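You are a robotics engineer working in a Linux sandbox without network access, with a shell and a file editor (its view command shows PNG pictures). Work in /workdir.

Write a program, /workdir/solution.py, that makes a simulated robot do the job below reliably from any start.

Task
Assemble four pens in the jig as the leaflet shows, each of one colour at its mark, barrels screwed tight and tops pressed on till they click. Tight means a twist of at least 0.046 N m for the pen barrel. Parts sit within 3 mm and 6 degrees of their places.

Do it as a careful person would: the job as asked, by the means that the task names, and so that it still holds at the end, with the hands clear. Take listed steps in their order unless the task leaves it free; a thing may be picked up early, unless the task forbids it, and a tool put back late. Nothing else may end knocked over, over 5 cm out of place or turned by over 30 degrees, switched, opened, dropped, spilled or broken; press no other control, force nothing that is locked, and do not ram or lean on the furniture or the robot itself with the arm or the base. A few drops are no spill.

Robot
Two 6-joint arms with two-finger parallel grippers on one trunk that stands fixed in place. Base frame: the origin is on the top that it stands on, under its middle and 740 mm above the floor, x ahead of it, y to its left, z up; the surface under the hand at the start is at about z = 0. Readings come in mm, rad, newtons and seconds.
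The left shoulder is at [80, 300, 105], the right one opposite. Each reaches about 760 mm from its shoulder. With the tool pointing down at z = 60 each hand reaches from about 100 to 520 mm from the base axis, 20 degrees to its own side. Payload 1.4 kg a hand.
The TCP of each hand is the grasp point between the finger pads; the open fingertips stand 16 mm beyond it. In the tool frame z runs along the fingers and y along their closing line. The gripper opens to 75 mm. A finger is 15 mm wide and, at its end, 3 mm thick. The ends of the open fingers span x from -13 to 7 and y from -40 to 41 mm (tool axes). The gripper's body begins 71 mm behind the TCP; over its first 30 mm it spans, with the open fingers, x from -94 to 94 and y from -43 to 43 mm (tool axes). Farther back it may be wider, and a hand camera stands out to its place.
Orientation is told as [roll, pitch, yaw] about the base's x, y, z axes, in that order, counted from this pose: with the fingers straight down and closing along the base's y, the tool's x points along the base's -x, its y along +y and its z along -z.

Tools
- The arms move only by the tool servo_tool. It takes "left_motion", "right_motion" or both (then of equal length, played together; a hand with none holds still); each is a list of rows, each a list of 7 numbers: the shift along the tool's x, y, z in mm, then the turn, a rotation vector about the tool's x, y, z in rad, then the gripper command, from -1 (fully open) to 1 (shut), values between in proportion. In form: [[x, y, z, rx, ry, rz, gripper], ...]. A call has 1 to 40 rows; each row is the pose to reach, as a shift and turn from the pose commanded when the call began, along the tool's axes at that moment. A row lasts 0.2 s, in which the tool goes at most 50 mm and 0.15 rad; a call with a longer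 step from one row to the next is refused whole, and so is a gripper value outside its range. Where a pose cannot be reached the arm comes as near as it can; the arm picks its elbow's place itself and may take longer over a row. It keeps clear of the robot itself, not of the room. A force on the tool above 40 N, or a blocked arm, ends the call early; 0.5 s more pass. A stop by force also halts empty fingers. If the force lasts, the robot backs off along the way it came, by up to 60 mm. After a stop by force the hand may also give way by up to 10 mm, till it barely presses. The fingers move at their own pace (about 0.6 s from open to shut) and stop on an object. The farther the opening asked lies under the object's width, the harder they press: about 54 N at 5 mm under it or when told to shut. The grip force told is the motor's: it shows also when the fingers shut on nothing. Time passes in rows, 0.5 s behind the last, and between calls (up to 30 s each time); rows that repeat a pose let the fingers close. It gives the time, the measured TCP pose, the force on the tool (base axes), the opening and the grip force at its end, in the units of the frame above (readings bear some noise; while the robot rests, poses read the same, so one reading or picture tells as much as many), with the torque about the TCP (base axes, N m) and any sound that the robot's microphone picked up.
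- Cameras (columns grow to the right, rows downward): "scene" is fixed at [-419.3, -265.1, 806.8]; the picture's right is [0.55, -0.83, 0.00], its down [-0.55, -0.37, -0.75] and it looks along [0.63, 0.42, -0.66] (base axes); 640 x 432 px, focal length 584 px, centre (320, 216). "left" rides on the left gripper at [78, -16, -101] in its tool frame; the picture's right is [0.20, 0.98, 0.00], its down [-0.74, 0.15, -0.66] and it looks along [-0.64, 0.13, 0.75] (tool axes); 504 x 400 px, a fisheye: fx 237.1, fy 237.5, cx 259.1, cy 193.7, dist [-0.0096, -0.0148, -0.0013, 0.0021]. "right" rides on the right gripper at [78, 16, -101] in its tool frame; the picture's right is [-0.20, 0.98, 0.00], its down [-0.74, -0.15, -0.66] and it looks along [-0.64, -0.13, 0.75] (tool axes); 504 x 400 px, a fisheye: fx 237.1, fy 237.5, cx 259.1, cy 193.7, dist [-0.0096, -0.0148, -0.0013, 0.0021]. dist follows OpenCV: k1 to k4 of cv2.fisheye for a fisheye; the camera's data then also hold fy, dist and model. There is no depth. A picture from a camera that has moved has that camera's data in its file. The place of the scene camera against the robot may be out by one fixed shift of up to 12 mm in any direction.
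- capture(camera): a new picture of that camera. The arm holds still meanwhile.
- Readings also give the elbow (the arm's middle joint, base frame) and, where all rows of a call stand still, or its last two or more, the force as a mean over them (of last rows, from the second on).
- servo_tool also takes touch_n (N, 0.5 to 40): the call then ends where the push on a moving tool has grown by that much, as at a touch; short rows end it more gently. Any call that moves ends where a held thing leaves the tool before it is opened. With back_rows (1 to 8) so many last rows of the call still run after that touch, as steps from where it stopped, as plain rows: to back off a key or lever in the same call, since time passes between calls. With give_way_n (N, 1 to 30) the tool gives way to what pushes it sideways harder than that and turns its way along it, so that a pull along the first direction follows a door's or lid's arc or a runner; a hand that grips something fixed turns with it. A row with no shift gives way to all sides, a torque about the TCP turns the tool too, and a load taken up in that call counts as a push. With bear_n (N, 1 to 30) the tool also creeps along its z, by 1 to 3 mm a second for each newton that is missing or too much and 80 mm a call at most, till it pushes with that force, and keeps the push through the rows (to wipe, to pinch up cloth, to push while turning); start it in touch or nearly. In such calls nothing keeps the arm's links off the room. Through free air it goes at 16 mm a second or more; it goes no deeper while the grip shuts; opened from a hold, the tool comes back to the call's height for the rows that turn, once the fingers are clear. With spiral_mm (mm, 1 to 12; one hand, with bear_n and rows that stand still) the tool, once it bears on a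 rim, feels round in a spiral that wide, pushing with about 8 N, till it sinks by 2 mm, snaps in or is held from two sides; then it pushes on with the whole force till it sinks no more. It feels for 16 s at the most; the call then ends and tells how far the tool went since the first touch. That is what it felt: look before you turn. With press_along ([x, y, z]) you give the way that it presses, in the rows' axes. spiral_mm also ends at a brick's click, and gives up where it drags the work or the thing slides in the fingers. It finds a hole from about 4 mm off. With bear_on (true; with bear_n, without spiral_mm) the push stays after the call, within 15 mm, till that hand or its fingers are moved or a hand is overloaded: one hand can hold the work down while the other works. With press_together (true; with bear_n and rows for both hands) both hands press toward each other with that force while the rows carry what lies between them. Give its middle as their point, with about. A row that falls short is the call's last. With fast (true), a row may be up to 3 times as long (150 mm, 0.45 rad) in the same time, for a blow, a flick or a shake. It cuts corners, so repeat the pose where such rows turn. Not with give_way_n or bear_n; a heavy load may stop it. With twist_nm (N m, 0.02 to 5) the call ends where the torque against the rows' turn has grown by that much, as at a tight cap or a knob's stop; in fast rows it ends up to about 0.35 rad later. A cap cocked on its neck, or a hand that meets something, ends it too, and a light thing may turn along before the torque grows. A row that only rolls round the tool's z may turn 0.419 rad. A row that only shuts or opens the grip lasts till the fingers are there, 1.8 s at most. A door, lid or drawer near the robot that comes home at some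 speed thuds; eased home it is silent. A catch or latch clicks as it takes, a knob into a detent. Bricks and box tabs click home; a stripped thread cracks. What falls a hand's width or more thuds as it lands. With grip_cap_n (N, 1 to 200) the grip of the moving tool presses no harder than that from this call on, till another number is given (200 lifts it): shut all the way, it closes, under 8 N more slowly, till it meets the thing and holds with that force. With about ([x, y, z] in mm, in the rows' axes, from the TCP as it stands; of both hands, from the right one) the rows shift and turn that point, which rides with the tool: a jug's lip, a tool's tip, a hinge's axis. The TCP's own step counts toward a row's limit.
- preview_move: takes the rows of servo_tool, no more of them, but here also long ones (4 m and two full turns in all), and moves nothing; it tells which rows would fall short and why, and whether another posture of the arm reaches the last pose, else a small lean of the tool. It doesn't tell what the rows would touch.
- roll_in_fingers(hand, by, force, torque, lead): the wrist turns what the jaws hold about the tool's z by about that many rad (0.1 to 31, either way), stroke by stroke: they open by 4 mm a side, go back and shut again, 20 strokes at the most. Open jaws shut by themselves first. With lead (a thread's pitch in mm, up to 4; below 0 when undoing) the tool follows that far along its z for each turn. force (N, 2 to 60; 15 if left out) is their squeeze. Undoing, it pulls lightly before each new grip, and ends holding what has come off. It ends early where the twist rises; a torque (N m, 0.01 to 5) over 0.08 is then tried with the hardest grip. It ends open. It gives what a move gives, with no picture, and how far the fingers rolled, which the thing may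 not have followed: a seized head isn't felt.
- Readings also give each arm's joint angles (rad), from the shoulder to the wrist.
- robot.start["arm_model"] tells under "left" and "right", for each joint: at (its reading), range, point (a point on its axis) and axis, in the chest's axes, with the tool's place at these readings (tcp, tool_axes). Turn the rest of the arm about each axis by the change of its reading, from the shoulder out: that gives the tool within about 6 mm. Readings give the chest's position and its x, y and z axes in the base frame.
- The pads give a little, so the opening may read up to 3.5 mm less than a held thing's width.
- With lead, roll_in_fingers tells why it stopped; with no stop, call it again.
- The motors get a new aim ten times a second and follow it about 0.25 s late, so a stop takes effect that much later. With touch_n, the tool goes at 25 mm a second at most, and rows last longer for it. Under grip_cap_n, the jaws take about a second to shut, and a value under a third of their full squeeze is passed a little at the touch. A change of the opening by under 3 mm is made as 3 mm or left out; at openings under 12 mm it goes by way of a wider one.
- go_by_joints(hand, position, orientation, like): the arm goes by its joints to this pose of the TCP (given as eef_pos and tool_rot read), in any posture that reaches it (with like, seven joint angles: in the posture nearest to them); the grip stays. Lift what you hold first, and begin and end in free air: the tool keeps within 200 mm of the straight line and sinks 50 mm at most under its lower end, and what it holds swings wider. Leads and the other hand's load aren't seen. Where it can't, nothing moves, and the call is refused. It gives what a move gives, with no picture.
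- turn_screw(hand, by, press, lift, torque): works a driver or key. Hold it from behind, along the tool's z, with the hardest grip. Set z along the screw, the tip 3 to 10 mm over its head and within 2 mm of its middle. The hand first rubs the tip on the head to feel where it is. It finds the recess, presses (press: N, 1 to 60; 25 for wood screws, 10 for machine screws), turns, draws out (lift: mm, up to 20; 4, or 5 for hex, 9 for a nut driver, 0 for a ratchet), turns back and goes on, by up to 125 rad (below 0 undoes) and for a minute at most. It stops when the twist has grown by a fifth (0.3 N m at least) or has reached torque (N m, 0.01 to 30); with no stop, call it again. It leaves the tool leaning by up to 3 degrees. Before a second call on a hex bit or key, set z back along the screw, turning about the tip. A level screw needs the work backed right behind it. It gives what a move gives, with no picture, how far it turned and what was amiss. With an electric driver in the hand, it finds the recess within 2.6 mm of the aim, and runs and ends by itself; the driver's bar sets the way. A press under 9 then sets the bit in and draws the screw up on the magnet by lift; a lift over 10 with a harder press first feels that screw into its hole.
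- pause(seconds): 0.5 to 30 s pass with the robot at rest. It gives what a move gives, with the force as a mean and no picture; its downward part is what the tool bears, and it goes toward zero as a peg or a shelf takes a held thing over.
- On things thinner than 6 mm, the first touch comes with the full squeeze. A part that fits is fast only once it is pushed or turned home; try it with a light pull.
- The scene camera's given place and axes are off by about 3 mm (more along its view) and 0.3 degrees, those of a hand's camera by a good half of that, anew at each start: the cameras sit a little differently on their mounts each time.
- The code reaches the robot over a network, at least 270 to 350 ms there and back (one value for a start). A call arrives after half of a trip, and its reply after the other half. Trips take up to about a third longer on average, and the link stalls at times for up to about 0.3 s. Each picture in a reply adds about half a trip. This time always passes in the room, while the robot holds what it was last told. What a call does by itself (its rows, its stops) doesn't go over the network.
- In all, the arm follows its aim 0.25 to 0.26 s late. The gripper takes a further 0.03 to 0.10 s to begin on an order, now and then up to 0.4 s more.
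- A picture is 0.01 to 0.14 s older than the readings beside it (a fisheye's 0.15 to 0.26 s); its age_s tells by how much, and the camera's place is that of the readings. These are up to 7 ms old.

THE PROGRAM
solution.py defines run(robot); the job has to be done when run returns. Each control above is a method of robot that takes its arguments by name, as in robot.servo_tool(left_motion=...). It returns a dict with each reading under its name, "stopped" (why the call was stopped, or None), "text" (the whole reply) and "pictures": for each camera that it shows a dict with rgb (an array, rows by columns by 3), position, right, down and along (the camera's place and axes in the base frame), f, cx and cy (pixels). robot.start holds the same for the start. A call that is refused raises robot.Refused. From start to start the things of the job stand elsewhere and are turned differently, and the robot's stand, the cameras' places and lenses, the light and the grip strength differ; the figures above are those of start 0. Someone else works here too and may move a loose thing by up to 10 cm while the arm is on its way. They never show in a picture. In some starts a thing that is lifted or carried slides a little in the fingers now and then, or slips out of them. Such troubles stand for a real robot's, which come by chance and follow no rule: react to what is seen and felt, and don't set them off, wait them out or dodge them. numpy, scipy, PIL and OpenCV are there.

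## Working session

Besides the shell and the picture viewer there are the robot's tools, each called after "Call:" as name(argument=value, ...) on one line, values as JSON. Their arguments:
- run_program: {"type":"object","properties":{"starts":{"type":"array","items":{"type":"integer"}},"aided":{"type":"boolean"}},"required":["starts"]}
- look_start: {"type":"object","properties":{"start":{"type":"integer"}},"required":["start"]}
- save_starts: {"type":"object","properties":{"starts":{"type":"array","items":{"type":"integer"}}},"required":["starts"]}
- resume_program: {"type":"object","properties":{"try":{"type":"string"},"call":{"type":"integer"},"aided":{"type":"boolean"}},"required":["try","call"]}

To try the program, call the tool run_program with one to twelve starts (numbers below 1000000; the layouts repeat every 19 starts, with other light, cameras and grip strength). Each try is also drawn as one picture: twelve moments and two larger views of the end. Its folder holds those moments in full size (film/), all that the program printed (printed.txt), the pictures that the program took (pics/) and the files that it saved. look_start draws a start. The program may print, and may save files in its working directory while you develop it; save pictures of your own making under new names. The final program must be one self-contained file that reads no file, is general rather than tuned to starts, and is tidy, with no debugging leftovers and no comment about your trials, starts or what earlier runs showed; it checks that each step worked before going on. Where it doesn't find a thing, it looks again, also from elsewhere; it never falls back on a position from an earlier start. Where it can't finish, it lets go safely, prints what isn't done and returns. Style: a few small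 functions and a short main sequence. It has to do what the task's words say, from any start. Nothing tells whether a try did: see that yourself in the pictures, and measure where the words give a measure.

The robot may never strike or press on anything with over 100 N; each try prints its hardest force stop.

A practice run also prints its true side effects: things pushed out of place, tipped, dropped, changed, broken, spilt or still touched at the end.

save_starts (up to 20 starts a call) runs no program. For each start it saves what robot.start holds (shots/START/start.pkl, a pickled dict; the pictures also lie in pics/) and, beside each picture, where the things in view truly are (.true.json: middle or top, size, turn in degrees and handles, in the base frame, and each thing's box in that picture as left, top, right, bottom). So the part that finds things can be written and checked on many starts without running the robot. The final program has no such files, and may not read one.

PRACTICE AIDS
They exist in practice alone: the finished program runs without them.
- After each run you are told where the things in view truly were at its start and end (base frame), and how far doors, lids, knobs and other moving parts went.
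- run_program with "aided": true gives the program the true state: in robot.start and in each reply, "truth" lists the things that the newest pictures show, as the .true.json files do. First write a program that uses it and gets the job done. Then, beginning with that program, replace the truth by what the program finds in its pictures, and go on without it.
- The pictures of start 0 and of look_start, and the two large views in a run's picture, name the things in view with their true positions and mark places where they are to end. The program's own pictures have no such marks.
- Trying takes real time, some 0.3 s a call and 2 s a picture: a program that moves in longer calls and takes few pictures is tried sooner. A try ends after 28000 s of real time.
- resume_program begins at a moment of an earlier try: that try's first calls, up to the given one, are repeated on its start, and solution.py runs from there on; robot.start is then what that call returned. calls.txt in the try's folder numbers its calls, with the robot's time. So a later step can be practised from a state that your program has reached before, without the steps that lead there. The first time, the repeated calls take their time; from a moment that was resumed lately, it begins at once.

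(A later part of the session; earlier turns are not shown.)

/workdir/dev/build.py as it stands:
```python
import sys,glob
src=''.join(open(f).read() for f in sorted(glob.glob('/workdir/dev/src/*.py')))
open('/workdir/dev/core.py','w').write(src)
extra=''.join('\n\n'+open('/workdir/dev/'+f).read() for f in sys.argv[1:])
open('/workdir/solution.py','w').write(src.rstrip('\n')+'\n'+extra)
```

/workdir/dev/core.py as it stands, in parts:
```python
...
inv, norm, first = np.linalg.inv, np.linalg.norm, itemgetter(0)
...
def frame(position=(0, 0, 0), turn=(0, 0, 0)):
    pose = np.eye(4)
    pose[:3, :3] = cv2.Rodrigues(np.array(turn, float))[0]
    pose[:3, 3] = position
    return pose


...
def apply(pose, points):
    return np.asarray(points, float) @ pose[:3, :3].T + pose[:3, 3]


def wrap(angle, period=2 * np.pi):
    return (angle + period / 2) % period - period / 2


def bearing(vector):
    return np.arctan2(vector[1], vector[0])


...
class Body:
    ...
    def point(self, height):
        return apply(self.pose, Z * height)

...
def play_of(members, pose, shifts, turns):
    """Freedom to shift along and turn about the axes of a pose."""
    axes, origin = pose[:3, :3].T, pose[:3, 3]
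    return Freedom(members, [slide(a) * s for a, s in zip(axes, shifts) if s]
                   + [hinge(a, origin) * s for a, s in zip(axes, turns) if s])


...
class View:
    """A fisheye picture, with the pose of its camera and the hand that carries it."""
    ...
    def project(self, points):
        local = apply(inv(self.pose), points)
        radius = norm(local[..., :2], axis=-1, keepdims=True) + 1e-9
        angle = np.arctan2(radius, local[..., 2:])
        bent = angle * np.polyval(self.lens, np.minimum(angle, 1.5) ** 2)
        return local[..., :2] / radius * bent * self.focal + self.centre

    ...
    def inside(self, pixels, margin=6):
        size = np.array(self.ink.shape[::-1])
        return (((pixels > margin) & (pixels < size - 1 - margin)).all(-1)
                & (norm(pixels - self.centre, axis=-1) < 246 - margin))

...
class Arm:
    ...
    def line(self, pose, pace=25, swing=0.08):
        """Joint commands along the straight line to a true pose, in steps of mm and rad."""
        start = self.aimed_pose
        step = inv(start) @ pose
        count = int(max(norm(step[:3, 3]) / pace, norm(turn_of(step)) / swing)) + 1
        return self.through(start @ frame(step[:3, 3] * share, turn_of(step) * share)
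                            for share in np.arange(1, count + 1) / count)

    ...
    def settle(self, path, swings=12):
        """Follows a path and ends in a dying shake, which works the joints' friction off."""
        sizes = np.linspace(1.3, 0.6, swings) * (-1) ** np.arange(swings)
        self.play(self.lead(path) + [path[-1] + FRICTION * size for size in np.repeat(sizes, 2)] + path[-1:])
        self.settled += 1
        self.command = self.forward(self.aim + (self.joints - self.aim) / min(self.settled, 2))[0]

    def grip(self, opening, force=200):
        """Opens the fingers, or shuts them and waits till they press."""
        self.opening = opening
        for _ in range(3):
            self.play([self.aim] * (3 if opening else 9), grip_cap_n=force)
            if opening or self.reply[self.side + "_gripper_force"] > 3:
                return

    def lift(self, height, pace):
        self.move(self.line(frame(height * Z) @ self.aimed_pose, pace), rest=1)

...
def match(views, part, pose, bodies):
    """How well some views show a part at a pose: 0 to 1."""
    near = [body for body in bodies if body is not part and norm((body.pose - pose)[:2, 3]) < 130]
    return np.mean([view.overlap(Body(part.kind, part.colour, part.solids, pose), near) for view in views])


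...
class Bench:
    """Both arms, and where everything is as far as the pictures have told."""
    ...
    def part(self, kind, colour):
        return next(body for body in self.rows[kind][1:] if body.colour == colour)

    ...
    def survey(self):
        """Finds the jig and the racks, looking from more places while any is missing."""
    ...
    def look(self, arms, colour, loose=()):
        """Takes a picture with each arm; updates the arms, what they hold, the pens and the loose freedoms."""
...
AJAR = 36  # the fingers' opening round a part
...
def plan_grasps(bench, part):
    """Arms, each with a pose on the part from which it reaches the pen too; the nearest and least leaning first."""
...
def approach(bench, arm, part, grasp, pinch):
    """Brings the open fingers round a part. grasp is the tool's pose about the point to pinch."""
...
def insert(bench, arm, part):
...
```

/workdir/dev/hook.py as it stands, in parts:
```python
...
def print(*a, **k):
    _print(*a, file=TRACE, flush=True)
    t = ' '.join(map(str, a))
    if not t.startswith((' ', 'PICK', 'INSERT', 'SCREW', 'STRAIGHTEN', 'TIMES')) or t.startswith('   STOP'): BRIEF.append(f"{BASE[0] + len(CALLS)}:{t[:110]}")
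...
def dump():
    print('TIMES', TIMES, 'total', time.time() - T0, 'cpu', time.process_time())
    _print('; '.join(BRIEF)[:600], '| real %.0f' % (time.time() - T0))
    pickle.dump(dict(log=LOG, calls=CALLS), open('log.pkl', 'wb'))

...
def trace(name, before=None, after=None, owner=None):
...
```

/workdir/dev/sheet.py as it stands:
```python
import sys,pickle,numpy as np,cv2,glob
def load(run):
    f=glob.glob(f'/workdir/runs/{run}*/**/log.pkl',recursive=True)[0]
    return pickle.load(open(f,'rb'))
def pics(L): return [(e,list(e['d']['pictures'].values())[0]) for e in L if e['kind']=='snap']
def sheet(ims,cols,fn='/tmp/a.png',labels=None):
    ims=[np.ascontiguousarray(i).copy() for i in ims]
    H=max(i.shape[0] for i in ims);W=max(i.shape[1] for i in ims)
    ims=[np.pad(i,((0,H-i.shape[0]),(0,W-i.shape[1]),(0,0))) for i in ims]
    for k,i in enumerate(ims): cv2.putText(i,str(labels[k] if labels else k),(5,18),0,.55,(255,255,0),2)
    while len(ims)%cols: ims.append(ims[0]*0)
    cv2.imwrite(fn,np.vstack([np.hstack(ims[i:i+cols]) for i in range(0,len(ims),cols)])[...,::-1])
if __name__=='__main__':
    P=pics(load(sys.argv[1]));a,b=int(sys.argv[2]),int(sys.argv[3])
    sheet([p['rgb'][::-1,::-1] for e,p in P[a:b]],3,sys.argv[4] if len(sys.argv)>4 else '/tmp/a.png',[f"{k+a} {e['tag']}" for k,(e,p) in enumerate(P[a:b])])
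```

View /tmp/s.png

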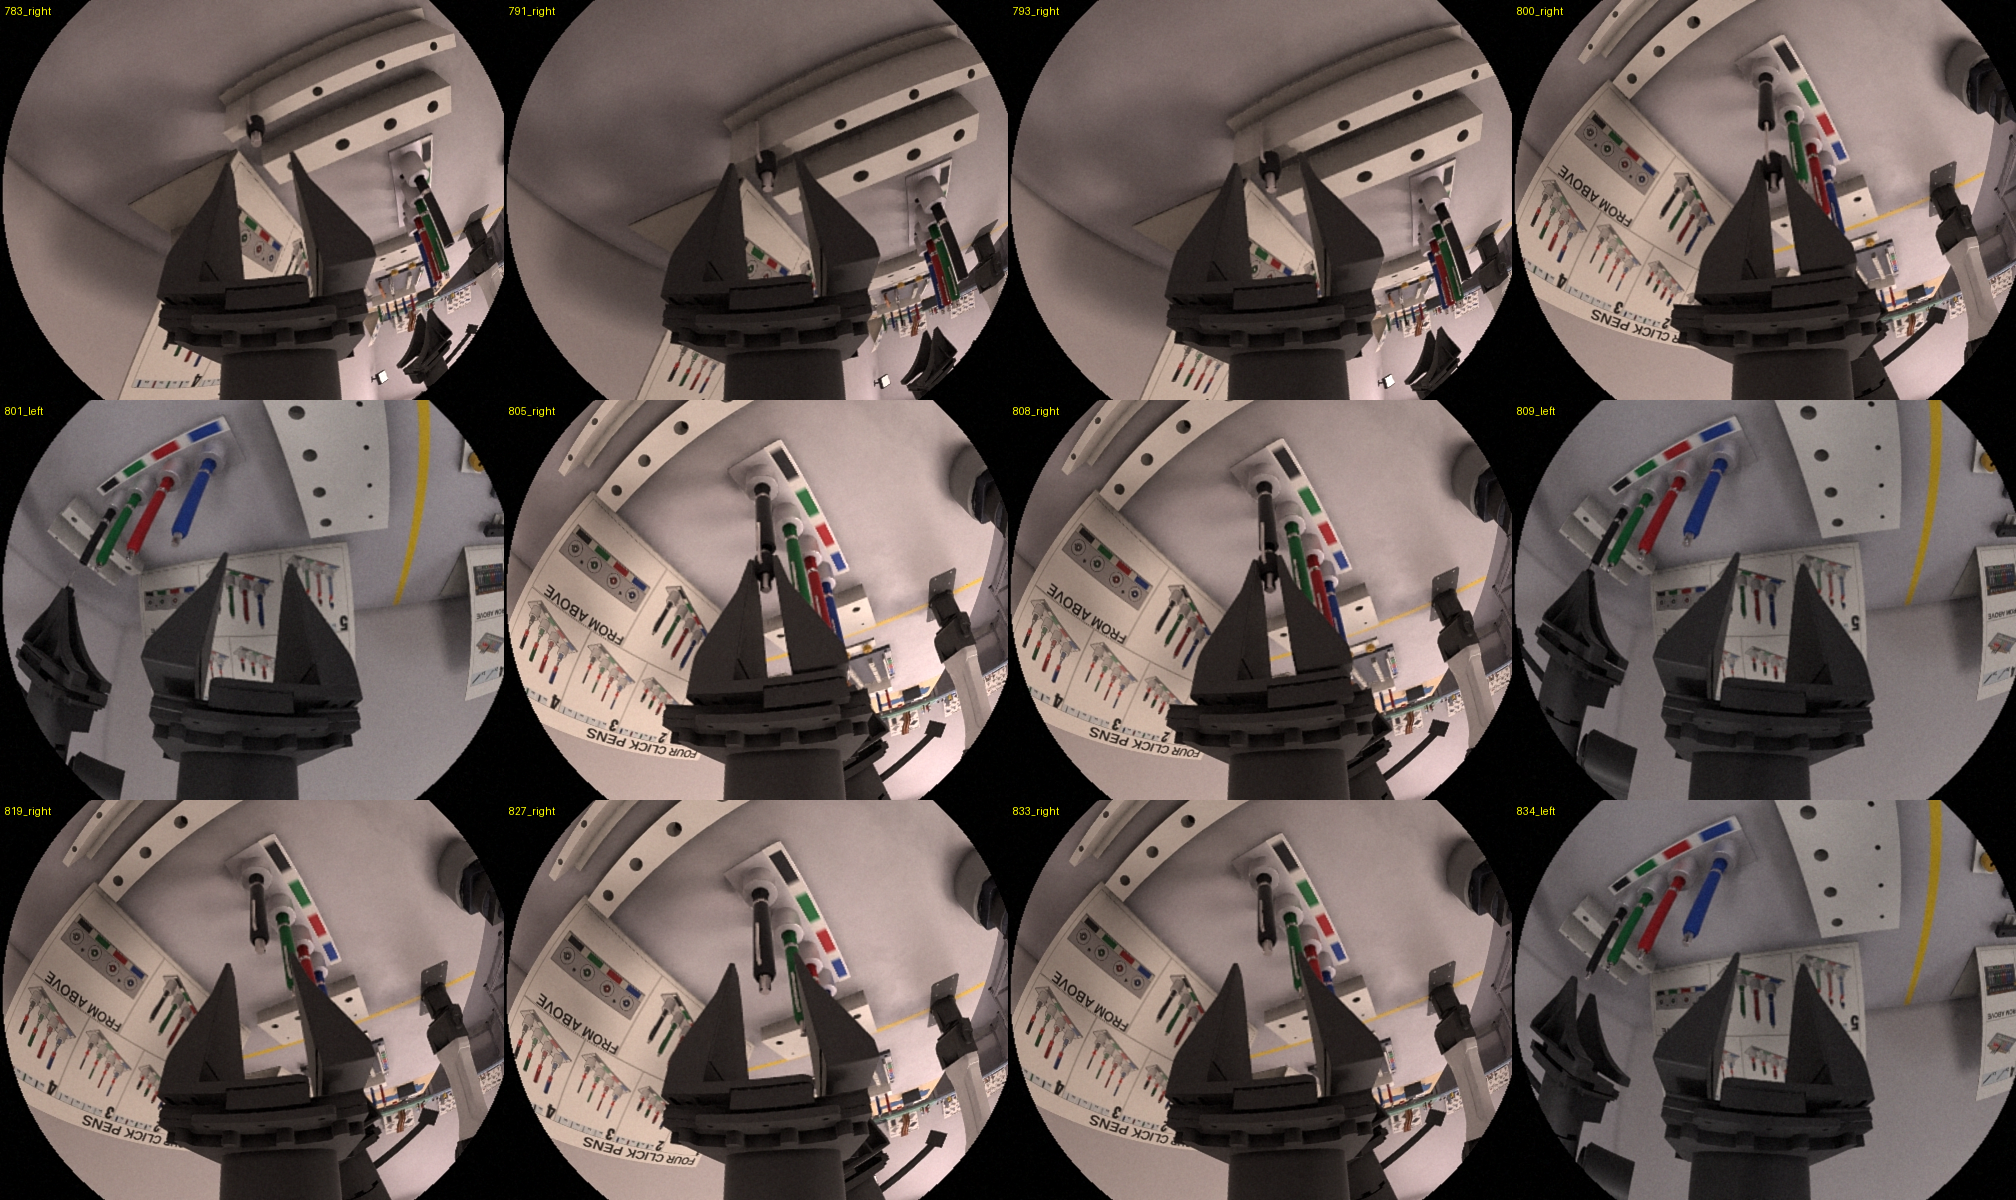

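```bash
cd /workdir/runs; cat > /tmp/yaw2.py <<'E'
import re,sys,glob
import numpy as np
rows=[]
for r in sys.argv[1:]:
  for d in sorted(glob.glob(f'/workdir/runs/{r}_*')):
    kind=None;cur=None
    for l in open(d+'/trace.txt'):
        m=re.match(r'(PICK|INSERT|SCREW|STRAIGHTEN) (\w+) (\w+)',l)
        if m:
            kind=m[3];step=m[1]
            if kind=='top' and step=='PICK': cur=dict(d=d[-13:],c=m[2],n=0,yaw=None,plan=None,miss=None,w=None);rows.append(cur)
            continue
        if kind!='top' or cur is None: continue
        if step=='PICK':
            m=re.search(r"plan \[\('(\w+)', (\d+), (-?\d+)",l)
            if m: cur['plan']=m.groups()
            m=re.search(r'look.* miss \[(.*?)\]',l)
            if m: cur['miss']=m[1];cur['n']+=1
            m=re.search(r'grip \(0, \d+\) (\S+) (\S+)',l)
            if m: cur['w']=m.groups()
        elif step=='INSERT' and cur['yaw'] is None:
            m=re.search(r'hold \[(.*?)\].*TRUE \(\[.*?\], (\S+),',l)
            if m: cur['yaw']=float(m[2])+90;cur['hold']=m[1]
for c in sorted((c for c in rows if c['yaw'] is not None),key=lambda c:c['yaw']): print(c['yaw'],c['d'],c['c'],c['plan'],c['n'],c['miss'],c['w'],c['hold'])
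E
python3 /tmp/yaw2.py 020 022 | cut -c1-170
```

```text
-4.0 s/020_start67 black ('right', '10', '69') 3  0.22 -0.62 -0.87 ('11.9', '53.4')  0.39 -0.04 -0.53
-3.0 /022_start155 green ('right', '12', '70') 6 -0.68 -0.58 -0.15 ('11.9', '51.0') -0.42 -0.12  0.69
0.0 s/020_start25 green ('right', '21', '66') 4  0.31 -0.54 -1.67 ('11.9', '54.0')  0.7  -0.03 -1.23
0.0 s/020_start25 black ('right', '12', '66') 3  1.01 -0.36 -0.42 ('11.9', '54.1')  0.45 -0.03  1.7 
0.0 s/020_start28 blue ('right', '21', '70') 3 1.64 0.04 1.03 ('12.0', '44.4') 1.67 0.04 1.63
0.0 s/020_start28 red ('right', '14', '70') 3  0.33 -0.19 -0.4  ('12.0', '44.8') 0.82 0.04 0.24
0.0 s/020_start28 green ('right', '12', '70') 2  0.52  0.29 -1.52 ('12.0', '44.3')  0.96 -0.06 -0.84
0.0 s/020_start28 black ('right', '10', '70') 2  0.51 -0.03 -1.16 ('12.0', '45.9')  0.92  0.01 -0.47
0.0 s/020_start60 black ('right', '10', '71') 3 -1.23 -0.51  0.04 ('12.0', '51.3') -1.58 -0.04  1.13
0.0 s/020_start62 black ('right', '8', '68') 3  0.77 -0.47 -0.15 ('11.8', '46.5')  1.24 -0.01  0.48
0.0 s/020_start66 green ('right', '12', '70') 3  1.11 -0.55  0.23 ('12.0', '45.2')  1.29 -0.13  1.12
0.0 s/020_start66 black ('right', '10', '70') 2 -0.85  0.28  0.11 ('12.0', '44.3') -1.06 -0.03  1.5 
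0.0 s/020_start67 red ('right', '14', '69') 4  1.28  0.22 -0.07 ('11.9', '52.7')  1.91 -0.04  0.01
0.0 s/020_start69 red ('right', '17', '67') 3 -0.62 -0.34  0.12 ('12.0', '49.4')  0.16 -0.    0.24
0.0 s/020_start69 black ('right', '10', '67') 3 -1.19 -0.32 -0.7  ('12.0', '49.5') -0.14  0.04 -1.29
0.0 s/020_start70 green ('right', '14', '70') 2  0.11  0.09 -0.43 ('11.9', '54.9') -0.14 -0.09  1.04
0.0 /022_start108 black ('right', '12', '70') 4  0.04 -0.24 -0.57 ('11.9', '54.8') -0.32 -0.05  0.98
0.0 /022_start114 red ('right', '17', '69') 3  0.06  0.1  -0.56 ('11.8', '53.6')  0.15 -0.07 -0.06
0.0 /022_start114 green ('right', '12', '69') 3  0.99 -0.16  1.16 ('11.8', '54.5')  1.14 -0.08  2.07
0.0 /022_start140 red ('right', '17', '69') 6  0.01  0.08 -0.5  ('12.0', '52.8')  0.05 -0.05  0.25
0.0 /022_start140 black ('right', '10', '69') 4  0.48 -0.41  0.19 ('12.0', '53.1')  0.29 -0.11  1.58
0.0 /022_start143 red ('right', '14', '69') 4  0.24 -0.19  0.1  ('11.9', '53.1')  1.    0.03 -0.28
0.0 /022_start143 green ('right', '12', '69') 4  0.05 -0.11 -1.19 ('11.9', '52.9')  0.57 -0.08 -0.76
0.0 /022_start146 green ('right', '14', '69') 3  1.73 -0.26 -1.03 ('11.8', '54.6')  2.07 -0.03 -0.07
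0.0 /022_start151 blue ('right', '21', '92') 5 -0.32 -0.24  0.91 ('12.0', '45.4') -0.12  0.07 -0.45
0.0 /022_start151 green ('right', '12', '71') 2 0.18 0.06 0.37 ('11.9', '46.5')  0.18 -0.08  1.69
0.0 /022_start162 blue ('left', '28', '-69') 4 -0.98  0.18 -0.49 ('11.8', '53.1')  0.04  0.05 -1.83
0.0 /022_start162 red ('right', '14', '70') 5  0.56 -0.26  0.01 ('11.8', '52.9')  0.77 -0.05  0.46
0.0 /022_start162 black ('right', '10', '70') 4 -0.29  0.07  0.45 ('11.8', '52.9') -0.72 -0.08  2.15
1.0 s/020_start25 blue ('left', '19', '-73') 3 -0.38  0.21  0.05 ('11.9', '54.1')  0.5  -0.11 -0.8 
1.0 s/020_start25 red ('right', '30', '66') 4  0.13  0.29 -0.51 ('11.9', '53.7')  0.53 -0.   -0.14
1.0 s/020_start60 blue ('right', '21', '111') 7 0.03 0.95 0.12 ('12.0', '51.1')  1.03 -0.08 -0.88
1.0 s/020_start60 red ('right', '14', '71') 3 -0.03 -0.08 -0.73 ('12.0', '51.1')  0.26 -0.13 -0.24
1.0 s/020_start60 green ('right', '10', '71') 3 -0.08  0.29 -0.22 ('12.0', '51.0')  0.48 -0.17  0.22
1.0 s/020_start62 blue ('right', '17', '68') 3 0.33 0.24 1.51 ('11.8', '46.1') 0.91 0.04 1.55
1.0 s/020_start62 red ('right', '12', '68') 4 -0.35 -0.56  0.86 ('11.8', '46.6')  0.31 -0.1   1.11
1.0 s/020_start62 green ('right', '10', '68') 2 -1.1  -0.25 -0.83 ('12.0', '46.5') -0.15 -0.12 -0.24
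1.0 s/020_start63 blue ('left', '17', '-73') 2  0.35 -0.37 -0.09 ('11.9', '54.2')  0.25 -0.01  0.09
1.0 s/020_start63 red ('right', '30', '66') 6  1.17 -0.03  0.46 ('11.9', '53.7') 1.98 0.02 0.52
1.0 s/020_start63 green ('right', '21', '66') 3  0.25 -0.09 -1.47 ('11.9', '53.8')  0.87 -0.03 -1.07
1.0 s/020_start63 black ('right', '12', '66') 4 1.57 0.21 0.03 ('11.9', '53.9') 1.65 0.02 0.93
1.0 s/020_start66 blue ('right', '21', '70') 3 -0.31  0.31  0.34 ('12.0', '44.6')  0.13 -0.04  0.37
1.0 s/020_start66 red ('right', '14', '70') 2 -1.22 -0.32 -1.18 ('12.0', '45.9') -0.86 -0.09 -0.61
1.0 s/020_start67 blue ('right', '21', '109') 5 -1.24  0.14 -0.51 ('11.9', '52.6') -1.36  0.    0.1 
1.0 s/020_start67 green ('right', '12', '69') 2  0.74  0.08 -0.72 ('11.9', '52.9')  1.32 -0.04 -0.22
1.0 s/020_start69 blue ('right', '26', '67') 3  0.47 -0.11  0.34 ('12.0', '50.7') 1.66 0.06 0.55
1.0 s/020_start69 green ('right', '14', '67') 4  1.41 -0.15 -1.18 ('12.0', '49.9')  2.41 -0.02 -1.02
1.0 s/020_start70 blue ('left', '21', '-69') 6 -0.92  0.01 -0.35 ('11.9', '55.3')  0.19 -0.05 -1.27
1.0 s/020_start70 red ('right', '19', '70') 2  1.09  0.04 -0.29 ('11.9', '54.9')  1.19  0.08 -0.03
1.0 s/020_start70 black ('right', '12', '70') 5  0.02  0.05 -0.38 ('11.9', '55.2') -0.44 -0.1   1.87
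1.0 /022_start108 blue ('left', '21', '-69') 7  1.16 -0.33  1.47 ('11.9', '55.2')  1.83 -0.08  0.68
1.0 /022_start108 red ('right', '19', '70') 2  0.28 -0.05 -0.42 ('11.9', '55.1')  0.89 -0.   -0.42
1.0 /022_start108 green ('right', '14', '70') 4  0.37 -0.13 -1.22 ('11.9', '54.9')  0.52 -0.13 -0.22
1.0 /022_start114 blue ('right', '21', '69') 3 -0.53 -0.05 -0.15 ('11.8', '54.4') -0.16  0.06 -0.2 
1.0 /022_start114 black ('right', '10', '69') 4 -0.21  0.21  0.43 ('11.8', '54.0') -0.61 -0.08  2.04
1.0 /022_start140 blue ('right', '21', '69') 5 -0.38  0.01  0.   ('12.0', '53.4') -0.23 -0.04  0.57
1.0 /022_start140 green ('right', '12', '69') 3 -0.39  0.1   0.51 ('12.0', '53.2') -0.36 -0.19  1.72
1.0 /022_start143 blue ('left', '28', '-70') 9 -0.32  0.3  -0.64 ('11.9', '52.7') -0.52  0.02 -0.5 
1.0 /022_start143 black ('right', '10', '69') 3  0.34  0.33 -0.86 ('11.9', '52.9')  0.74  0.07 -0.77
1.0 /022_start146 blue ('left', '21', '-69') 6 0.4  0.48 0.92 ('11.8', '55.3')  0.28 -0.04  0.85
1.0 /022_start146 red ('right', '19', '69') 2  1.1   0.15 -0.32 ('11.8', '55.2')  1.73  0.03 -0.28
1.0 /022_start146 black ('right', '12', '69') 4  0.05 -0.3  -0.11 ('11.8', '55.0')  0.29 -0.02  0.89
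1.0 /022_start151 red ('right', '14', '71') 6  0.54  0.54 -0.17 ('11.9', '46.1')  0.55 -0.01  0.67
1.0 /022_start151 black ('right', '10', '71') 3 -0.59 -0.39  1.15 ('11.9', '45.0') -1.6  -0.03  3.47
1.0 /022_start155 blue ('left', '28', '-68') 3 -0.1   0.28  1.2  ('11.9', '51.0') -0.07 -0.01  1.25
1.0 /022_start155 red ('right', '14', '70') 7 -0.22 -0.26 -0.61 ('11.9', '51.0') -0.02 -0.04 -0.62
1.0 /022_start155 black ('right', '10', '70') 8  0.18 -0.32  0.28 ('11.9', '51.2')  0.26 -0.06  1.19
1.0 /022_start162 green ('right', '12', '70') 2 0.46 0.05 0.64 ('11.8', '52.9')  0.43 -0.06  1.73
```

```bash
cd /workdir/runs; python3 /tmp/yaw2.py 019 | cut -c1-170 | awk '$1<=-2 || $1>=2'; n=$(grep -n "PICK green top" 022_start155/trace.txt | head -1 | cut -d: -f1); sed -n "$n,$((n+36))p" 022_start155/trace.txt | cut -c1-250
```

```text
-4.0 s/019_start28 blue ('right', '21', '70') 3 -0.71  1.3   0.43 ('12.0', '44.5') -0.11 -0.1   0.89
-3.0 s/019_start22 green ('right', '12', '70') 2  1.53 -0.95 -0.22 ('11.8', '51.0')  1.71 -0.02  0.89
-2.0 s/019_start22 black ('right', '10', '70') 2 -0.38 -0.41 -0.79 ('11.8', '50.6') -0.26  0.02  0.04
-2.0 s/019_start31 red ('right', '17', '68') 2  0.34 -1.33 -1.43 ('12.0', '50.1')  0.8   0.02 -1.3 
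-2.0 s/019_start40 blue ('right', '19', '69') 2 0.75 0.59 0.52 ('11.9', '50.8') 1.79 0.08 0.59
3.0 s/019_start28 green ('right', '12', '70') 2  0.85  1.27 -0.26 ('12.0', '45.6')  1.27 -0.04  0.14
3.0 s/019_start31 blue ('right', '26', '68') 2 -0.41  1.17 -0.4  ('12.0', '49.8')  0.2   0.03 -0.69
3.0 s/019_start51 green ('right', '14', '70') 2 0.88 0.66 0.81 ('11.8', '55.5')  0.97 -0.08  1.86
4.0 s/019_start44 red ('right', '30', '66') 2  0.15  0.99 -1.47 ('12.0', '53.9')  1.1   0.08 -2.64
PICK green top call 718 robot None real 1651
  plan [('right', 12, 70), ('right', 12, 90), ('right', 14, 110), ('left', 30, -68), ('left', 30, -89), ('left', 35, -109)]
  look 138 call 721 sup 20/360 miss [ 8.72 -2.38 33.64] foot 15.0 lean [-0. -0.] off [ 29.  14.  -8. -28.  17. -76.] sock  TRUE ([205.0, -232.0, 42.0], -90.0, 0, [15.0, 69.0])
    settle [-1.45  2.97 -1.15] [ 14.77  -8.68   9.74 -11.33  -2.39  13.65]
  look 139 call 723 sup 17/344 miss [ 0.88 -1.37 -1.49] foot 15.0 lean [ 0. -0.] off [ 18.  15.  -8. -27.  13. -82.] sock  TRUE ([205.0, -232.0, 42.0], -90.0, 0, [15.0, 69.0])
    settle [0.01 1.11 1.01] [-0.24 -4.52 -1.42 -0.01 -5.58  2.81]
  look 140 call 725 sup 17/341 miss [ 2.11 -0.7   0.51] foot 15.0 lean [-0. -0.] off [ 21.  17.  -9. -28.  13. -80.] sock  TRUE ([205.0, -232.0, 42.0], -90.0, 0, [15.0, 69.0])
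    settle [ 0.9   0.37 -0.59] [-0.65  6.24 -1.18 -3.94  0.19  2.31]
  look 141 call 727 sup 18/339 miss [ 0.81  0.64 -0.84] foot 15.0 lean [-0. -0.] off [ 22.  17.  -9. -29.  13. -81.] sock  TRUE ([205.0, -232.0, 42.0], -90.0, 0, [15.0, 69.0])
    settle [-0.57  0.51 -1.15] [ 3.86  3.03  2.83 -2.82  0.09  2.48]
  look 142 call 729 sup 16/331 miss [-0.1  -1.12 -0.87] foot 15.0 lean [ 0. -0.] off [ 24.  15.  -9. -28.  14. -79.] sock  TRUE ([205.0, -232.0, 42.0], -90.0, 0, [15.0, 69.0])
    settle [-1.18 -0.27 -0.16] [ 2.03 -2.34  1.89  3.01  0.44  0.58]
  look 143 call 731 sup 16/341 miss [-0.68 -0.58 -0.15] foot 15.0 lean [-0. -0.] off [ 23.  16.  -9. -28.  15. -79.] sock  TRUE ([205.0, -232.0, 42.0], -90.0, 0, [15.0, 69.0])
    grip (0, 50) 11.9 51.0
INSERT green top call 733 robot 2308.8 real 1681
  look 144 call 741 sup 20/1517 miss [ 0.89 -5.24 35.91] lean [-0.01  0.01] hold [-0.42 -0.12  0.69] [-0.21  0.  ] pen [0.12 0.13] foot 139.9 TRUE ([181.0, -14.0, 168.0], -93.0, 2, [140.0, 195.0])
    settle [ 1.15 -0.5   0.15] [-1.85  2.81 -3.98  3.94  3.55 -1.95]
    settle [ 1.12 -0.21 -0.67] [-2.98  3.12 -1.01  0.57  0.49 -2.06]
    settle [0.19 0.39 0.55] [ 0.25  1.48 -3.89  1.79  1.95  5.02]
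  look 145 call 747 sup 14/1496 miss [ 0.48 -0.39  6.17] lean [-0.01 -0.  ] hold [-0.57 -0.2   0.65] [-0.2   0.01] pen [1.06 0.45] foot 110.2 TRUE ([182.0, -9.0, 138.0], -95.0, 1, [111.0, 165.0])
  lower 117 got 119.5 off [0.38 1.23] F [0.3, 3.4, 3.7] w 11.9
  lower 114.5 got 119.6 off [0.31 0.04] F [-3.0, -3.9, -1.2] w 11.9
    press 14 [0.0, -0.8, 11.6] [ 0.  3.  2. -1.  2. -1.] 
   TEXT 751 ['heard: snap']
    press 22 [-1.4, -1.4, 17.2] [ 1.  5.  6.  0.  4. -1.] heard: snap
    press 0 [-0.8, -1.1, -1.8] [-1. -0.  3. -0. -2.  1.] heard: snap
  UPRIGHT
    settle [0.42 0.78 0.07] [ 1.21 -2.83  3.15 -6.88  2.18 -2.4 ]
    settle [0.32 0.67 0.65] [ 0.23 -2.3   0.2  -3.59  0.56 -0.42]
    settle [1.23 0.66 0.14] [-2.42  0.77 -1.33 -3.1   0.39 -1.05]
    settle [0.31 0.77 0.35] [ 1.37 -0.15 -1.14 -2.41  2.74  0.71]
    grip (36,) 36.0 0.1
  look 146 call 760 sup 34/1476 miss [ 3.2  -1.14 32.01] foot 96.5 lean [0.01 0.02] off [ 25.  13.  -6. -19.  27. -81.] sock [1.29 1.04] TRUE ([181.0, -9.0, 124.0], -95.0, 1, [97.0, 151.0])
  match [0.81 0.72 0.57 0.43 0.32 0.23 0.15 0.09 0.04 0.01 0.   0.  ]
  plan [('left', 10, -69), ('right', 12, 70), ('left', 10, -89), ('right', 12, 90), ('left', 12, -109), ('right', 14, 110)]
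  look 147 call 766 sup 35/1291 miss [ 3.31 -0.84 28.03] foot 96.5 lean [0.01 0.01] off [-9.  4.  5. 14. 22. 15.] sock [1.15 0.38] TRUE ([181.0, -9.0, 124.0], -95.0, 1, [97.0, 151.0])
    settle [ 0.23 -0.24  0.68] [-0.59  2.14 -5.36  3.83 -1.06 -2.39]
```

```bash
cd /workdir/dev; cat dbg.py | head -70
```

```text
from core import *
import pickle,time,glob
from sheet import sheet
np.set_printoptions(suppress=True,linewidth=200,precision=2)
class Fake:
    def __init__(s,start): s.start=start
def overlay(v,bodies,s=3,hand=True,targets=None):
    im=cv2.resize((255*(v.picture['rgb']/255.)**.75).astype('uint8'),None,fx=s,fy=s,interpolation=cv2.INTER_CUBIC)
    B=list(dict.fromkeys(list(bodies)+[v.hand]*hand))
    for b in B:
        for so in b.solids:
            V=apply(b.pose,so.points)
            P,_=silhouette(V,v.pose[:3,3],1.0)
            ok=v.visible(P,np.tile([id(b),id(so)],(len(P),1)),bodies)
            for p in (v.project(P[ok])+.5)*s-.5: cv2.circle(im,(int(round(p[0])),int(round(p[1]))),0,(255,255,0) if so.dark else (0,255,255),-1)
    return im[::-1,::-1]
def viewof(arm,pic):
    arm.robot.capture=lambda camera:{'pictures':{camera:pic}}
    return arm.view()
def loadlog(run):
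    f=sorted(glob.glob(f'/workdir/runs/{run}*/log.pkl'))[-1];return pickle.load(open(f,'rb'))
def restore(e):
    B=[Body(kind,c,FIXTURES[k] if kind=='fixture' else SHAPES[kind],p) for k,kind,c,p in e['bodies']]
    V=[View(v['picture'],v['pose'],Body('hand','black',hand_shape(v['width']),v['hand'])) for v in e['views']]
    return B,V
def show(run,ks,s=2,cols=2,crop=None,fn='/tmp/a.png',plain=False):
    L=loadlog(run)['log'] if isinstance(run,str) else run;ims=[];lab=[]
    for k in ks:
        e=L[k];B,V=restore(e)
        for v,d in zip(V,e['views']):
            im=overlay(v,[] if plain else B+([w.hand for w in V] if len(V)<3 else []),s,hand=not plain)
            if crop is not None:
                if callable(crop): c,w,h=crop(e,B,v,d)
                else: c,w,h=np.array(crop[:2]),crop[2],crop[3]
                im=cv2.getRectSubPix(np.ascontiguousarray(im),(int(w*s),int(h*s)),tuple(map(float,np.array(c)*s)))
            ims.append(im);lab.append(f"{k} {e['tag']} {d['side']}")
    sheet(ims,cols,fn,lab)
def around(name,height,w,h):
    def f(e,B,v,d):
        b=[b for b in B if str(b)==name][0];return np.array([503,399])-v.project(b.point(height)),w,h
    return f

def bench_of(e):
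    b = Bench.__new__(Bench); b.rows = {}
    for row, kind, c, p in e['bodies']:
        b.rows.setdefault(row, []).append(Body(kind, c, FIXTURES[row] if kind == 'fixture' else SHAPES[kind], p.copy()))
    b.pens = {c: [b.part(kind, c) for kind in pen] for c, pen in e['pens'].items()}
    b.wobbles = {}
    for c, fs in e['wobbles'].items():
        b.wobbles[c] = [Freedom(m, f[0].T) for m, f in zip((b.pens[c], b.pens[c][-1:]), fs)]
        for w, f in zip(b.wobbles[c], fs): w.amount = f[1].copy()
    b.arms = []
    import copy
    pics={v['side']:v['picture'] for v in e['views']}
    for d in e['arms']:
        a = Arm.__new__(Arm); vars(a).update(copy.deepcopy(d)); a.robot = Fake(None); a.reply = {}
        a.robot.capture=lambda camera:{'pictures':{camera:pics[camera]}}
        a.held = next((x for x in b.bodies if str(x) == d['held']), None); b.arms.append(a)
    b.eyes=[b.arms[v['side']=='right'] for v in e['views']]
    return b
```

```bash
cd /workdir/dev; cat > /tmp/clipdata.py <<'E'
import pickle,glob,sys,numpy as np
out=[]
for r in ('019','020','022'):
  for d in sorted(glob.glob(f'/workdir/runs/{r}_*')):
    try: L=pickle.load(open(d+'/log.pkl','rb'))['log']
    except Exception as e: print(d,e); continue
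    for k,e in enumerate(L):
        if e['tag'].endswith(' top') and len(e['views'])==2:
            colour=e['tag'].split()[1]
            pose=next(p for row,kind,c,p in e['bodies'] if kind=='top' and c==colour)
            if pose[2,3]<80: continue
            T=[t for v in e['views'] for t in (v['truth'] or []) if t['name']=='pen top']
            T=[t for t in T if np.hypot(*(np.array(t['centre'])[:2]-pose[:2,3]))<22 and t['centre'][2]>100]
            held=[a['held']!='None' for a in e['arms']]
            out.append(dict(run=d.split('/')[-1],k=k,colour=colour,yaw=T[0]['yaw'] if T else None,held=any(held),views=e['views'],bodies=e['bodies'],z=pose[2,3]))
print(len(out))
pickle.dump(out,open('/tmp/clip.pkl','wb'))
E
python3 /tmp/clipdata.py; ls -la /tmp/clip.pkl
```

```text
700
-rw-r--r-- 1 agent agent 836056454 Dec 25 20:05 /tmp/clip.pkl
```

```bash
cd /workdir/dev; cat > /tmp/c2.py <<'E'
import sys; sys.path.insert(0,'/workdir/dev')
from dbg import *
D=pickle.load(open('/tmp/clip.pkl','rb'))
# keep small crops only
small=[]
for e in D:
    pose=next(p for row,kind,c,p in e['bodies'] if kind=='top' and c==e['colour'])
    e['pose']=pose
    for v in e['views']: v.pop('truth',None)
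sel=[]
byrun={}
for e in D: byrun.setdefault((e['run'],e['colour']),[]).append(e)
keys=[k for k in byrun if k[0] in('022_start155','020_start67','019_start28','022_start108')]
ims=[];lab=[]
for k in keys:
    es=byrun[k]; h=[e for e in es if e['held']][-1:]; s=[e for e in es if not e['held']][:1]
    for e in h+s:
        for d in e['views']:
            v=View(d['picture'],d['pose'],None)
            c=v.project(apply(e['pose'],Z*22)); up=v.project(apply(e['pose'],Z*32))-c
            sc=np.linalg.norm(up)/10; a=up/np.linalg.norm(up); b=np.array([-a[1],a[0]])
            f=237/np.linalg.norm(apply(e['pose'],Z*22)-v.pose[:3,3])
            gy,gx=np.mgrid[32:-32:256j,-15:15:120j]
            P=c+gy[...,None]*a*f*.8+gx[...,None]*b*f
            im=cv2.remap(d['picture']['rgb'],P[...,0].astype('f'),P[...,1].astype('f'),cv2.INTER_CUBIC)
            im=(255*(im/255.)**.75).astype('uint8')
            ims.append(im); lab.append(f"{e['run'][-3:]} {d['side'][0]} {'H' if e['held'] else 'S'} {e['yaw']}")
sheet(ims,16,'/tmp/a.png',lab)
E
python3 /tmp/c2.py
```

```text
(no output)
```

View /tmp/a.png

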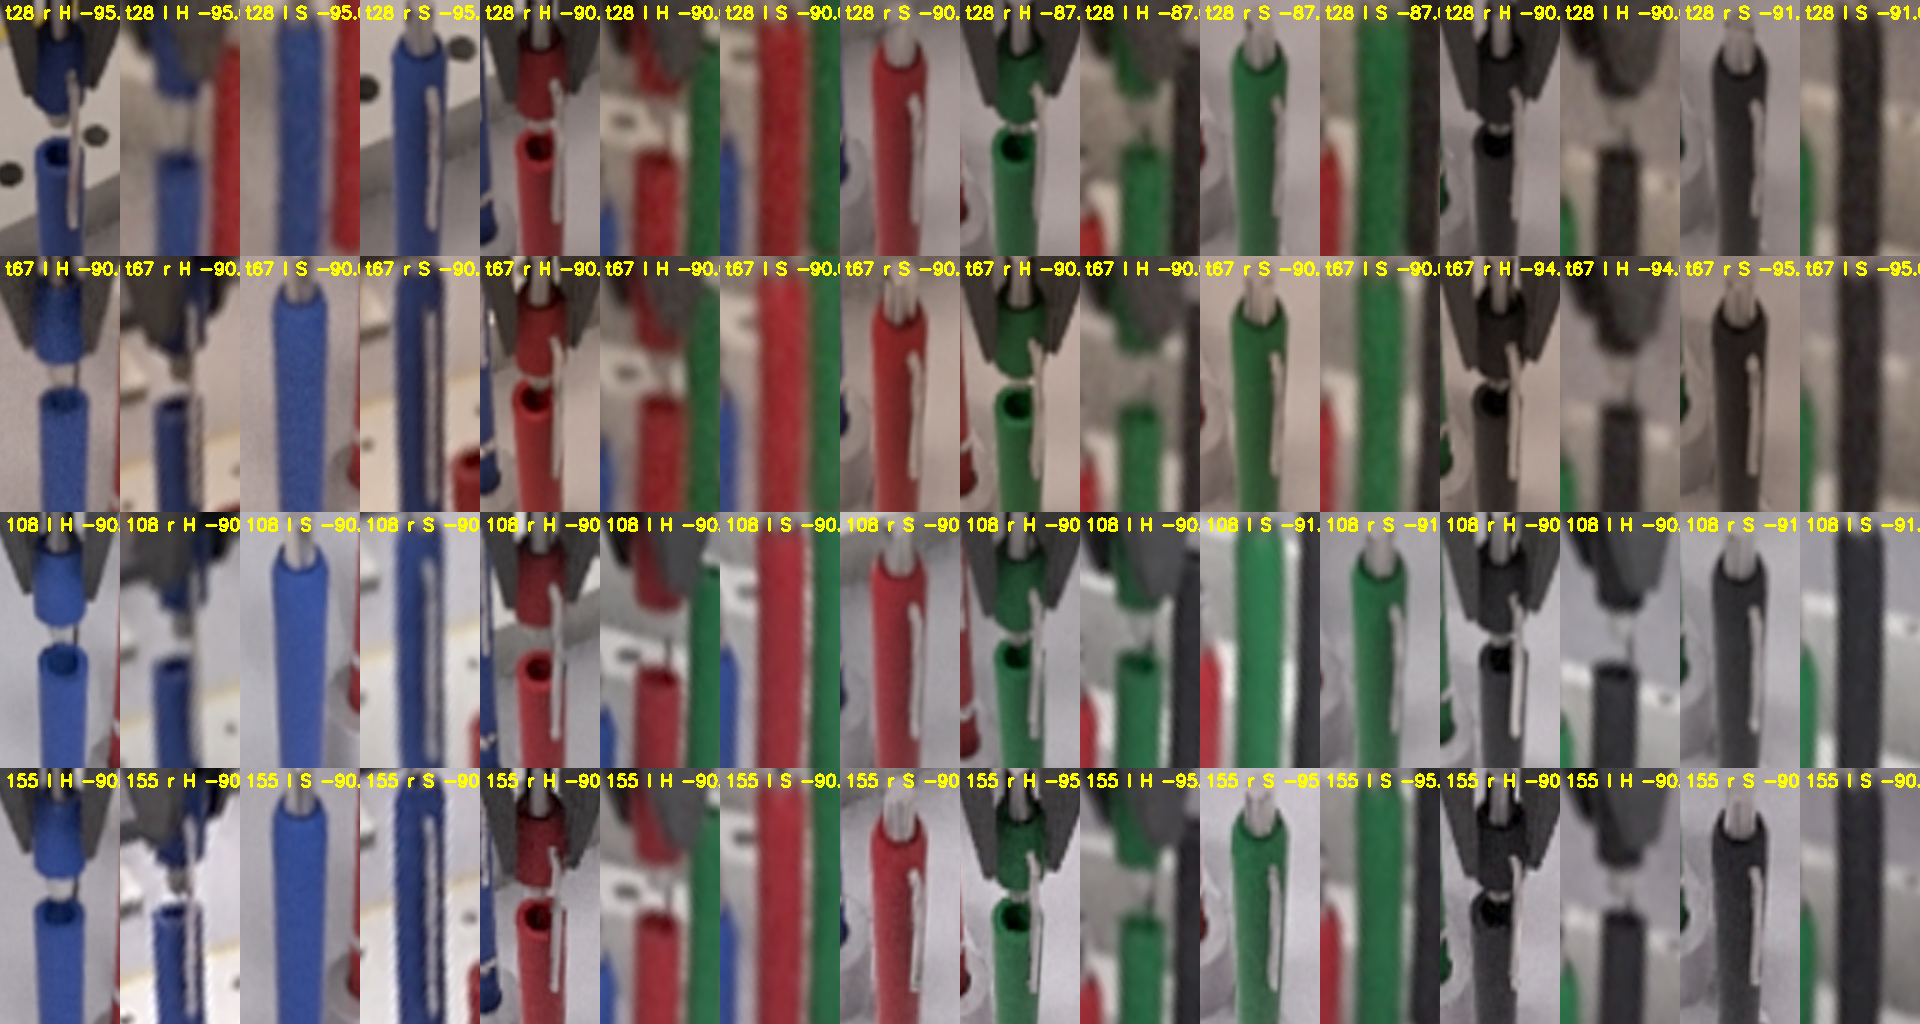

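```bash
cd /workdir/dev; cat > /tmp/c3.py <<'E'
import sys; sys.path.insert(0,'/workdir/dev')
from dbg import *
D=pickle.load(open('/tmp/clip.pkl','rb'))
S=[]
for e in D:
    if e['held'] or e['yaw'] is None: continue
    bar=next(p for row,kind,c,p in e['bodies'] if kind=='barrel' and c==e['colour'])
    mark=next(p for row,kind,c,p in e['bodies'] if kind=='mark' and c==e['colour'])
    for d in e['views']:
        if d['side']!='right': continue
        S.append(dict(run=e['run'],k=e['k'],colour=e['colour'],yaw=e['yaw'],bar=bar,mark=mark,picture=d['picture'],pose=d['pose']))
pickle.dump(S,open('/tmp/clip_s.pkl','wb'))
print(len(S))
E
python3 /tmp/c3.py; cat > /tmp/c4.py <<'E'
import sys; sys.path.insert(0,'/workdir/dev')
from dbg import *
S=pickle.load(open('/tmp/clip_s.pkl','rb'))
R=[]
for s in S:
    v=View(s['picture'],s['pose'],None)
    hs=np.arange(44,68,1.)
    axis=apply(s['bar'],np.outer(hs,Z))
    to=v.pose[:3,3]-axis.mean(0); dist=norm(to)
    clipb=bearing(s['mark'][:,0])   # nominal
    nom=np.radians(-90)
    # map yaw offset: jig true heading
    jig=wrap(bearing(s['mark'][:,0])+np.pi/2)
    phi=wrap(np.radians(s['yaw'])+jig-bearing(to))
    t=np.array([np.cos(bearing(to)),np.sin(bearing(to)),0]); l=np.cross(Z,t)
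    ds=np.arange(-9,9.01,.1)
    P=axis[None]+7.5*t*np.cos(phi)+ds[:,None,None]*l
    px=v.project(P)
    if not v.inside(px).all(): continue
    ink=map_coordinates(v.ink,[px[...,1],px[...,0]],order=1).mean(1)
    R.append(dict(s,picture=None,phi=np.degrees(phi),dist=dist,ink=ink,jig=np.degrees(jig),elev=np.degrees(np.arcsin(to[2]/dist))))
pickle.dump(R,open('/tmp/clip_r.pkl','wb'))
import collections
print(collections.Counter((int(r['dist']//50*50),int(r['phi']//10*10)) for r in R))
print(np.percentile([r['jig'] for r in R],[0,50,100]))
R.sort(key=lambda r:(r['dist']>200,r['phi']))
im=np.array([r['ink']/r['ink'].max()*255 for r in R]).astype('uint8')
im=cv2.resize(im,None,fx=4,fy=3,interpolation=cv2.INTER_NEAREST)
im=cv2.cvtColor(im,cv2.COLOR_GRAY2BGR)
for k in range(0,len(R),12): cv2.putText(im,f"{R[k]['phi']:.0f} {R[k]['dist']:.0f}",(200,3*k+8),0,.4,(0,255,255))
cv2.imwrite('/tmp/a.png',im)
E
python3 /tmp/c4.py
```

```text
350
Counter({(300, 10): 178, (150, 20): 154, (150, 30): 16, (150, 10): 1, (150, 0): 1})
[-3.23  0.16  2.23]
```

View /tmp/a.png

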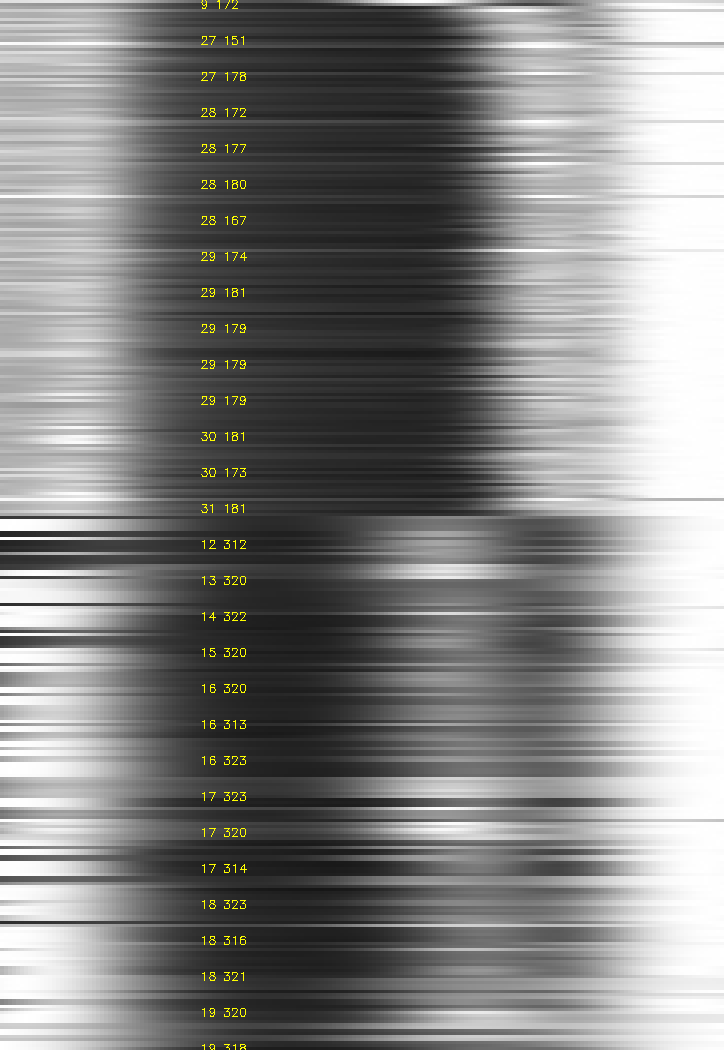

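```bash
cd /workdir/dev; cat > /tmp/c5.py <<'E'
import pickle,numpy as np
from scipy.ndimage import gaussian_filter1d as gf
np.set_printoptions(suppress=True,precision=2,linewidth=200)
R=pickle.load(open('/tmp/clip_r.pkl','rb'))
ds=np.arange(-9,9.01,.1)
for far in (0,1):
    rows=[]
    for r in R:
        if (r['dist']>200)!=far: continue
        g=gf(r['ink'],3,order=1)
        m=(ds>-3)&(ds<4.6)
        e=ds[m][np.argmax(g[m])]
        m2=(ds<-4.5)&(ds>-8.5); l=ds[m2][np.argmin(g[m2])]
        c=-gf(r['ink'],8,order=2); m3=(ds>-2)&(ds<5.2); pk=ds[m3][np.argmax(c[m3])]
        rows.append((r['phi'],e,l,pk,r['yaw']+90,g[m].max()*10))
    A=np.array(rows); phi=np.radians(A[:,0])
    for name,y in (('edge',A[:,1]),('edge-left',A[:,1]-A[:,2]-6.33),('peak',A[:,3])):
        for rad in (7.5,):
            est=np.degrees(np.arcsin(np.clip(y/rad,-1,1)))
            err=est-A[:,0]
            print('far' if far else 'near',name,'bias %.1f sd %.2f'%(np.median(err),err.std()),np.percentile(err-np.median(err),[0,2,16,84,98,100]),'slope on yaw',np.polyfit(A[:,4],est-(A[:,0]-A[:,4]),1)[0].round(2))
    print('left',np.percentile(A[:,2],[2,16,50,84,98]),'contrast',np.percentile(A[:,5],[0,2,50]))
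E
python3 /tmp/c5.py
```

```text
near edge bias -2.1 sd 1.91 [-7.32 -3.91 -1.82  1.39  3.77  6.84] slope on yaw 1.24
near edge-left bias -6.6 sd 2.45 [-10.75  -5.4   -2.54   1.81   4.41   6.5 ] slope on yaw 1.32
near peak bias 5.6 sd 1.89 [-4.35 -3.87 -1.6   1.71  4.19  7.45] slope on yaw 1.26
left [-6.  -5.9 -5.8 -5.7 -5.4] contrast [24.21 28.98 40.95]
far edge bias -8.5 sd 7.75 [-9.04 -8.67 -4.25  2.27 32.29 32.86] slope on yaw 1.29
far edge-left bias -11.6 sd 8.23 [-12.92 -11.16  -6.15   4.55  32.23  32.8 ] slope on yaw 1.44
far peak bias 1.3 sd 2.62 [-7.13 -6.49 -3.29  1.94  3.08  3.48] slope on yaw 0.88
left [-6.4  -6.2  -6.   -5.8  -4.61] contrast [12.56 13.05 20.73]
```

```bash
cd /workdir/dev; cat > exp_turn.py <<'E'
import json
def run(robot):
    bench = Bench(robot); bench.survey()
    rng = np.random.default_rng(int(abs(robot.start['right_eef_pos'][0]) * 1000) % 9973)
    out = []
    def yaw(arm, top):
        T = [t for t in robot.capture(camera=arm.side).get('truth') or [] if t['name'] == 'pen top']
        t = min(T, key=lambda t: norm(np.array(t['centre'])[:2] - top.point(27)[:2] + (11, -2)))
        return t['yaw']
    for colour in ('black', 'green', 'red', 'blue'):
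        top = bench.part('top', colour)
        arm, grasp = plan_grasps(bench, top)[0]
        try:
            approach(bench, arm, top, grasp, 41.5)
            loose = [play_of([top], top.pose, (0.5, 0.5, 0), (0.01, 0.01, 0))]
            before = yaw(arm, top)
            for k in range(12):
                mode = k % 3
                aim = frame(top.point(41.5)) @ grasp @ frame(Y * rng.choice([-1, 1]) * rng.uniform(0.3, 1.2))
                arm.settle(arm.line(aim, 12), 8)
                bench.look([arm], colour, loose)
                miss = apply(inv(arm.pose), (frame(top.point(41.5)) @ grasp)[:3, 3])
                p0 = arm.pose
                if mode == 1: arm.grip(0, 6)
                if mode == 2:
                    arm.grip(17); arm.grip(0, 3.5)
                mid = yaw(arm, top) if mode else None
                arm.grip(0, 50)
                held = yaw(arm, top); moved = (inv(p0) @ arm.pose)[:3, 3]
                w = arm.width
                arm.grip(AJAR)
                after = yaw(arm, top)
                out.append(dict(colour=colour, side=arm.side, mode=mode, miss=miss.round(2).tolist(), moved=moved.round(2).tolist(), before=before, mid=mid, held=held, after=after, w=w))
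                before = after
                json.dump(out, open('turn.json', 'w'))
                if abs(after + 90) > 14: break
            arm.lift(30, 8)
        except Trouble as t:
            print(colour, t); arm.grip(AJAR); arm.lift(30, 8)
    print(len(out), 'trials')
E
python3 build.py exp_turn.py
```

```text
(no output)
```

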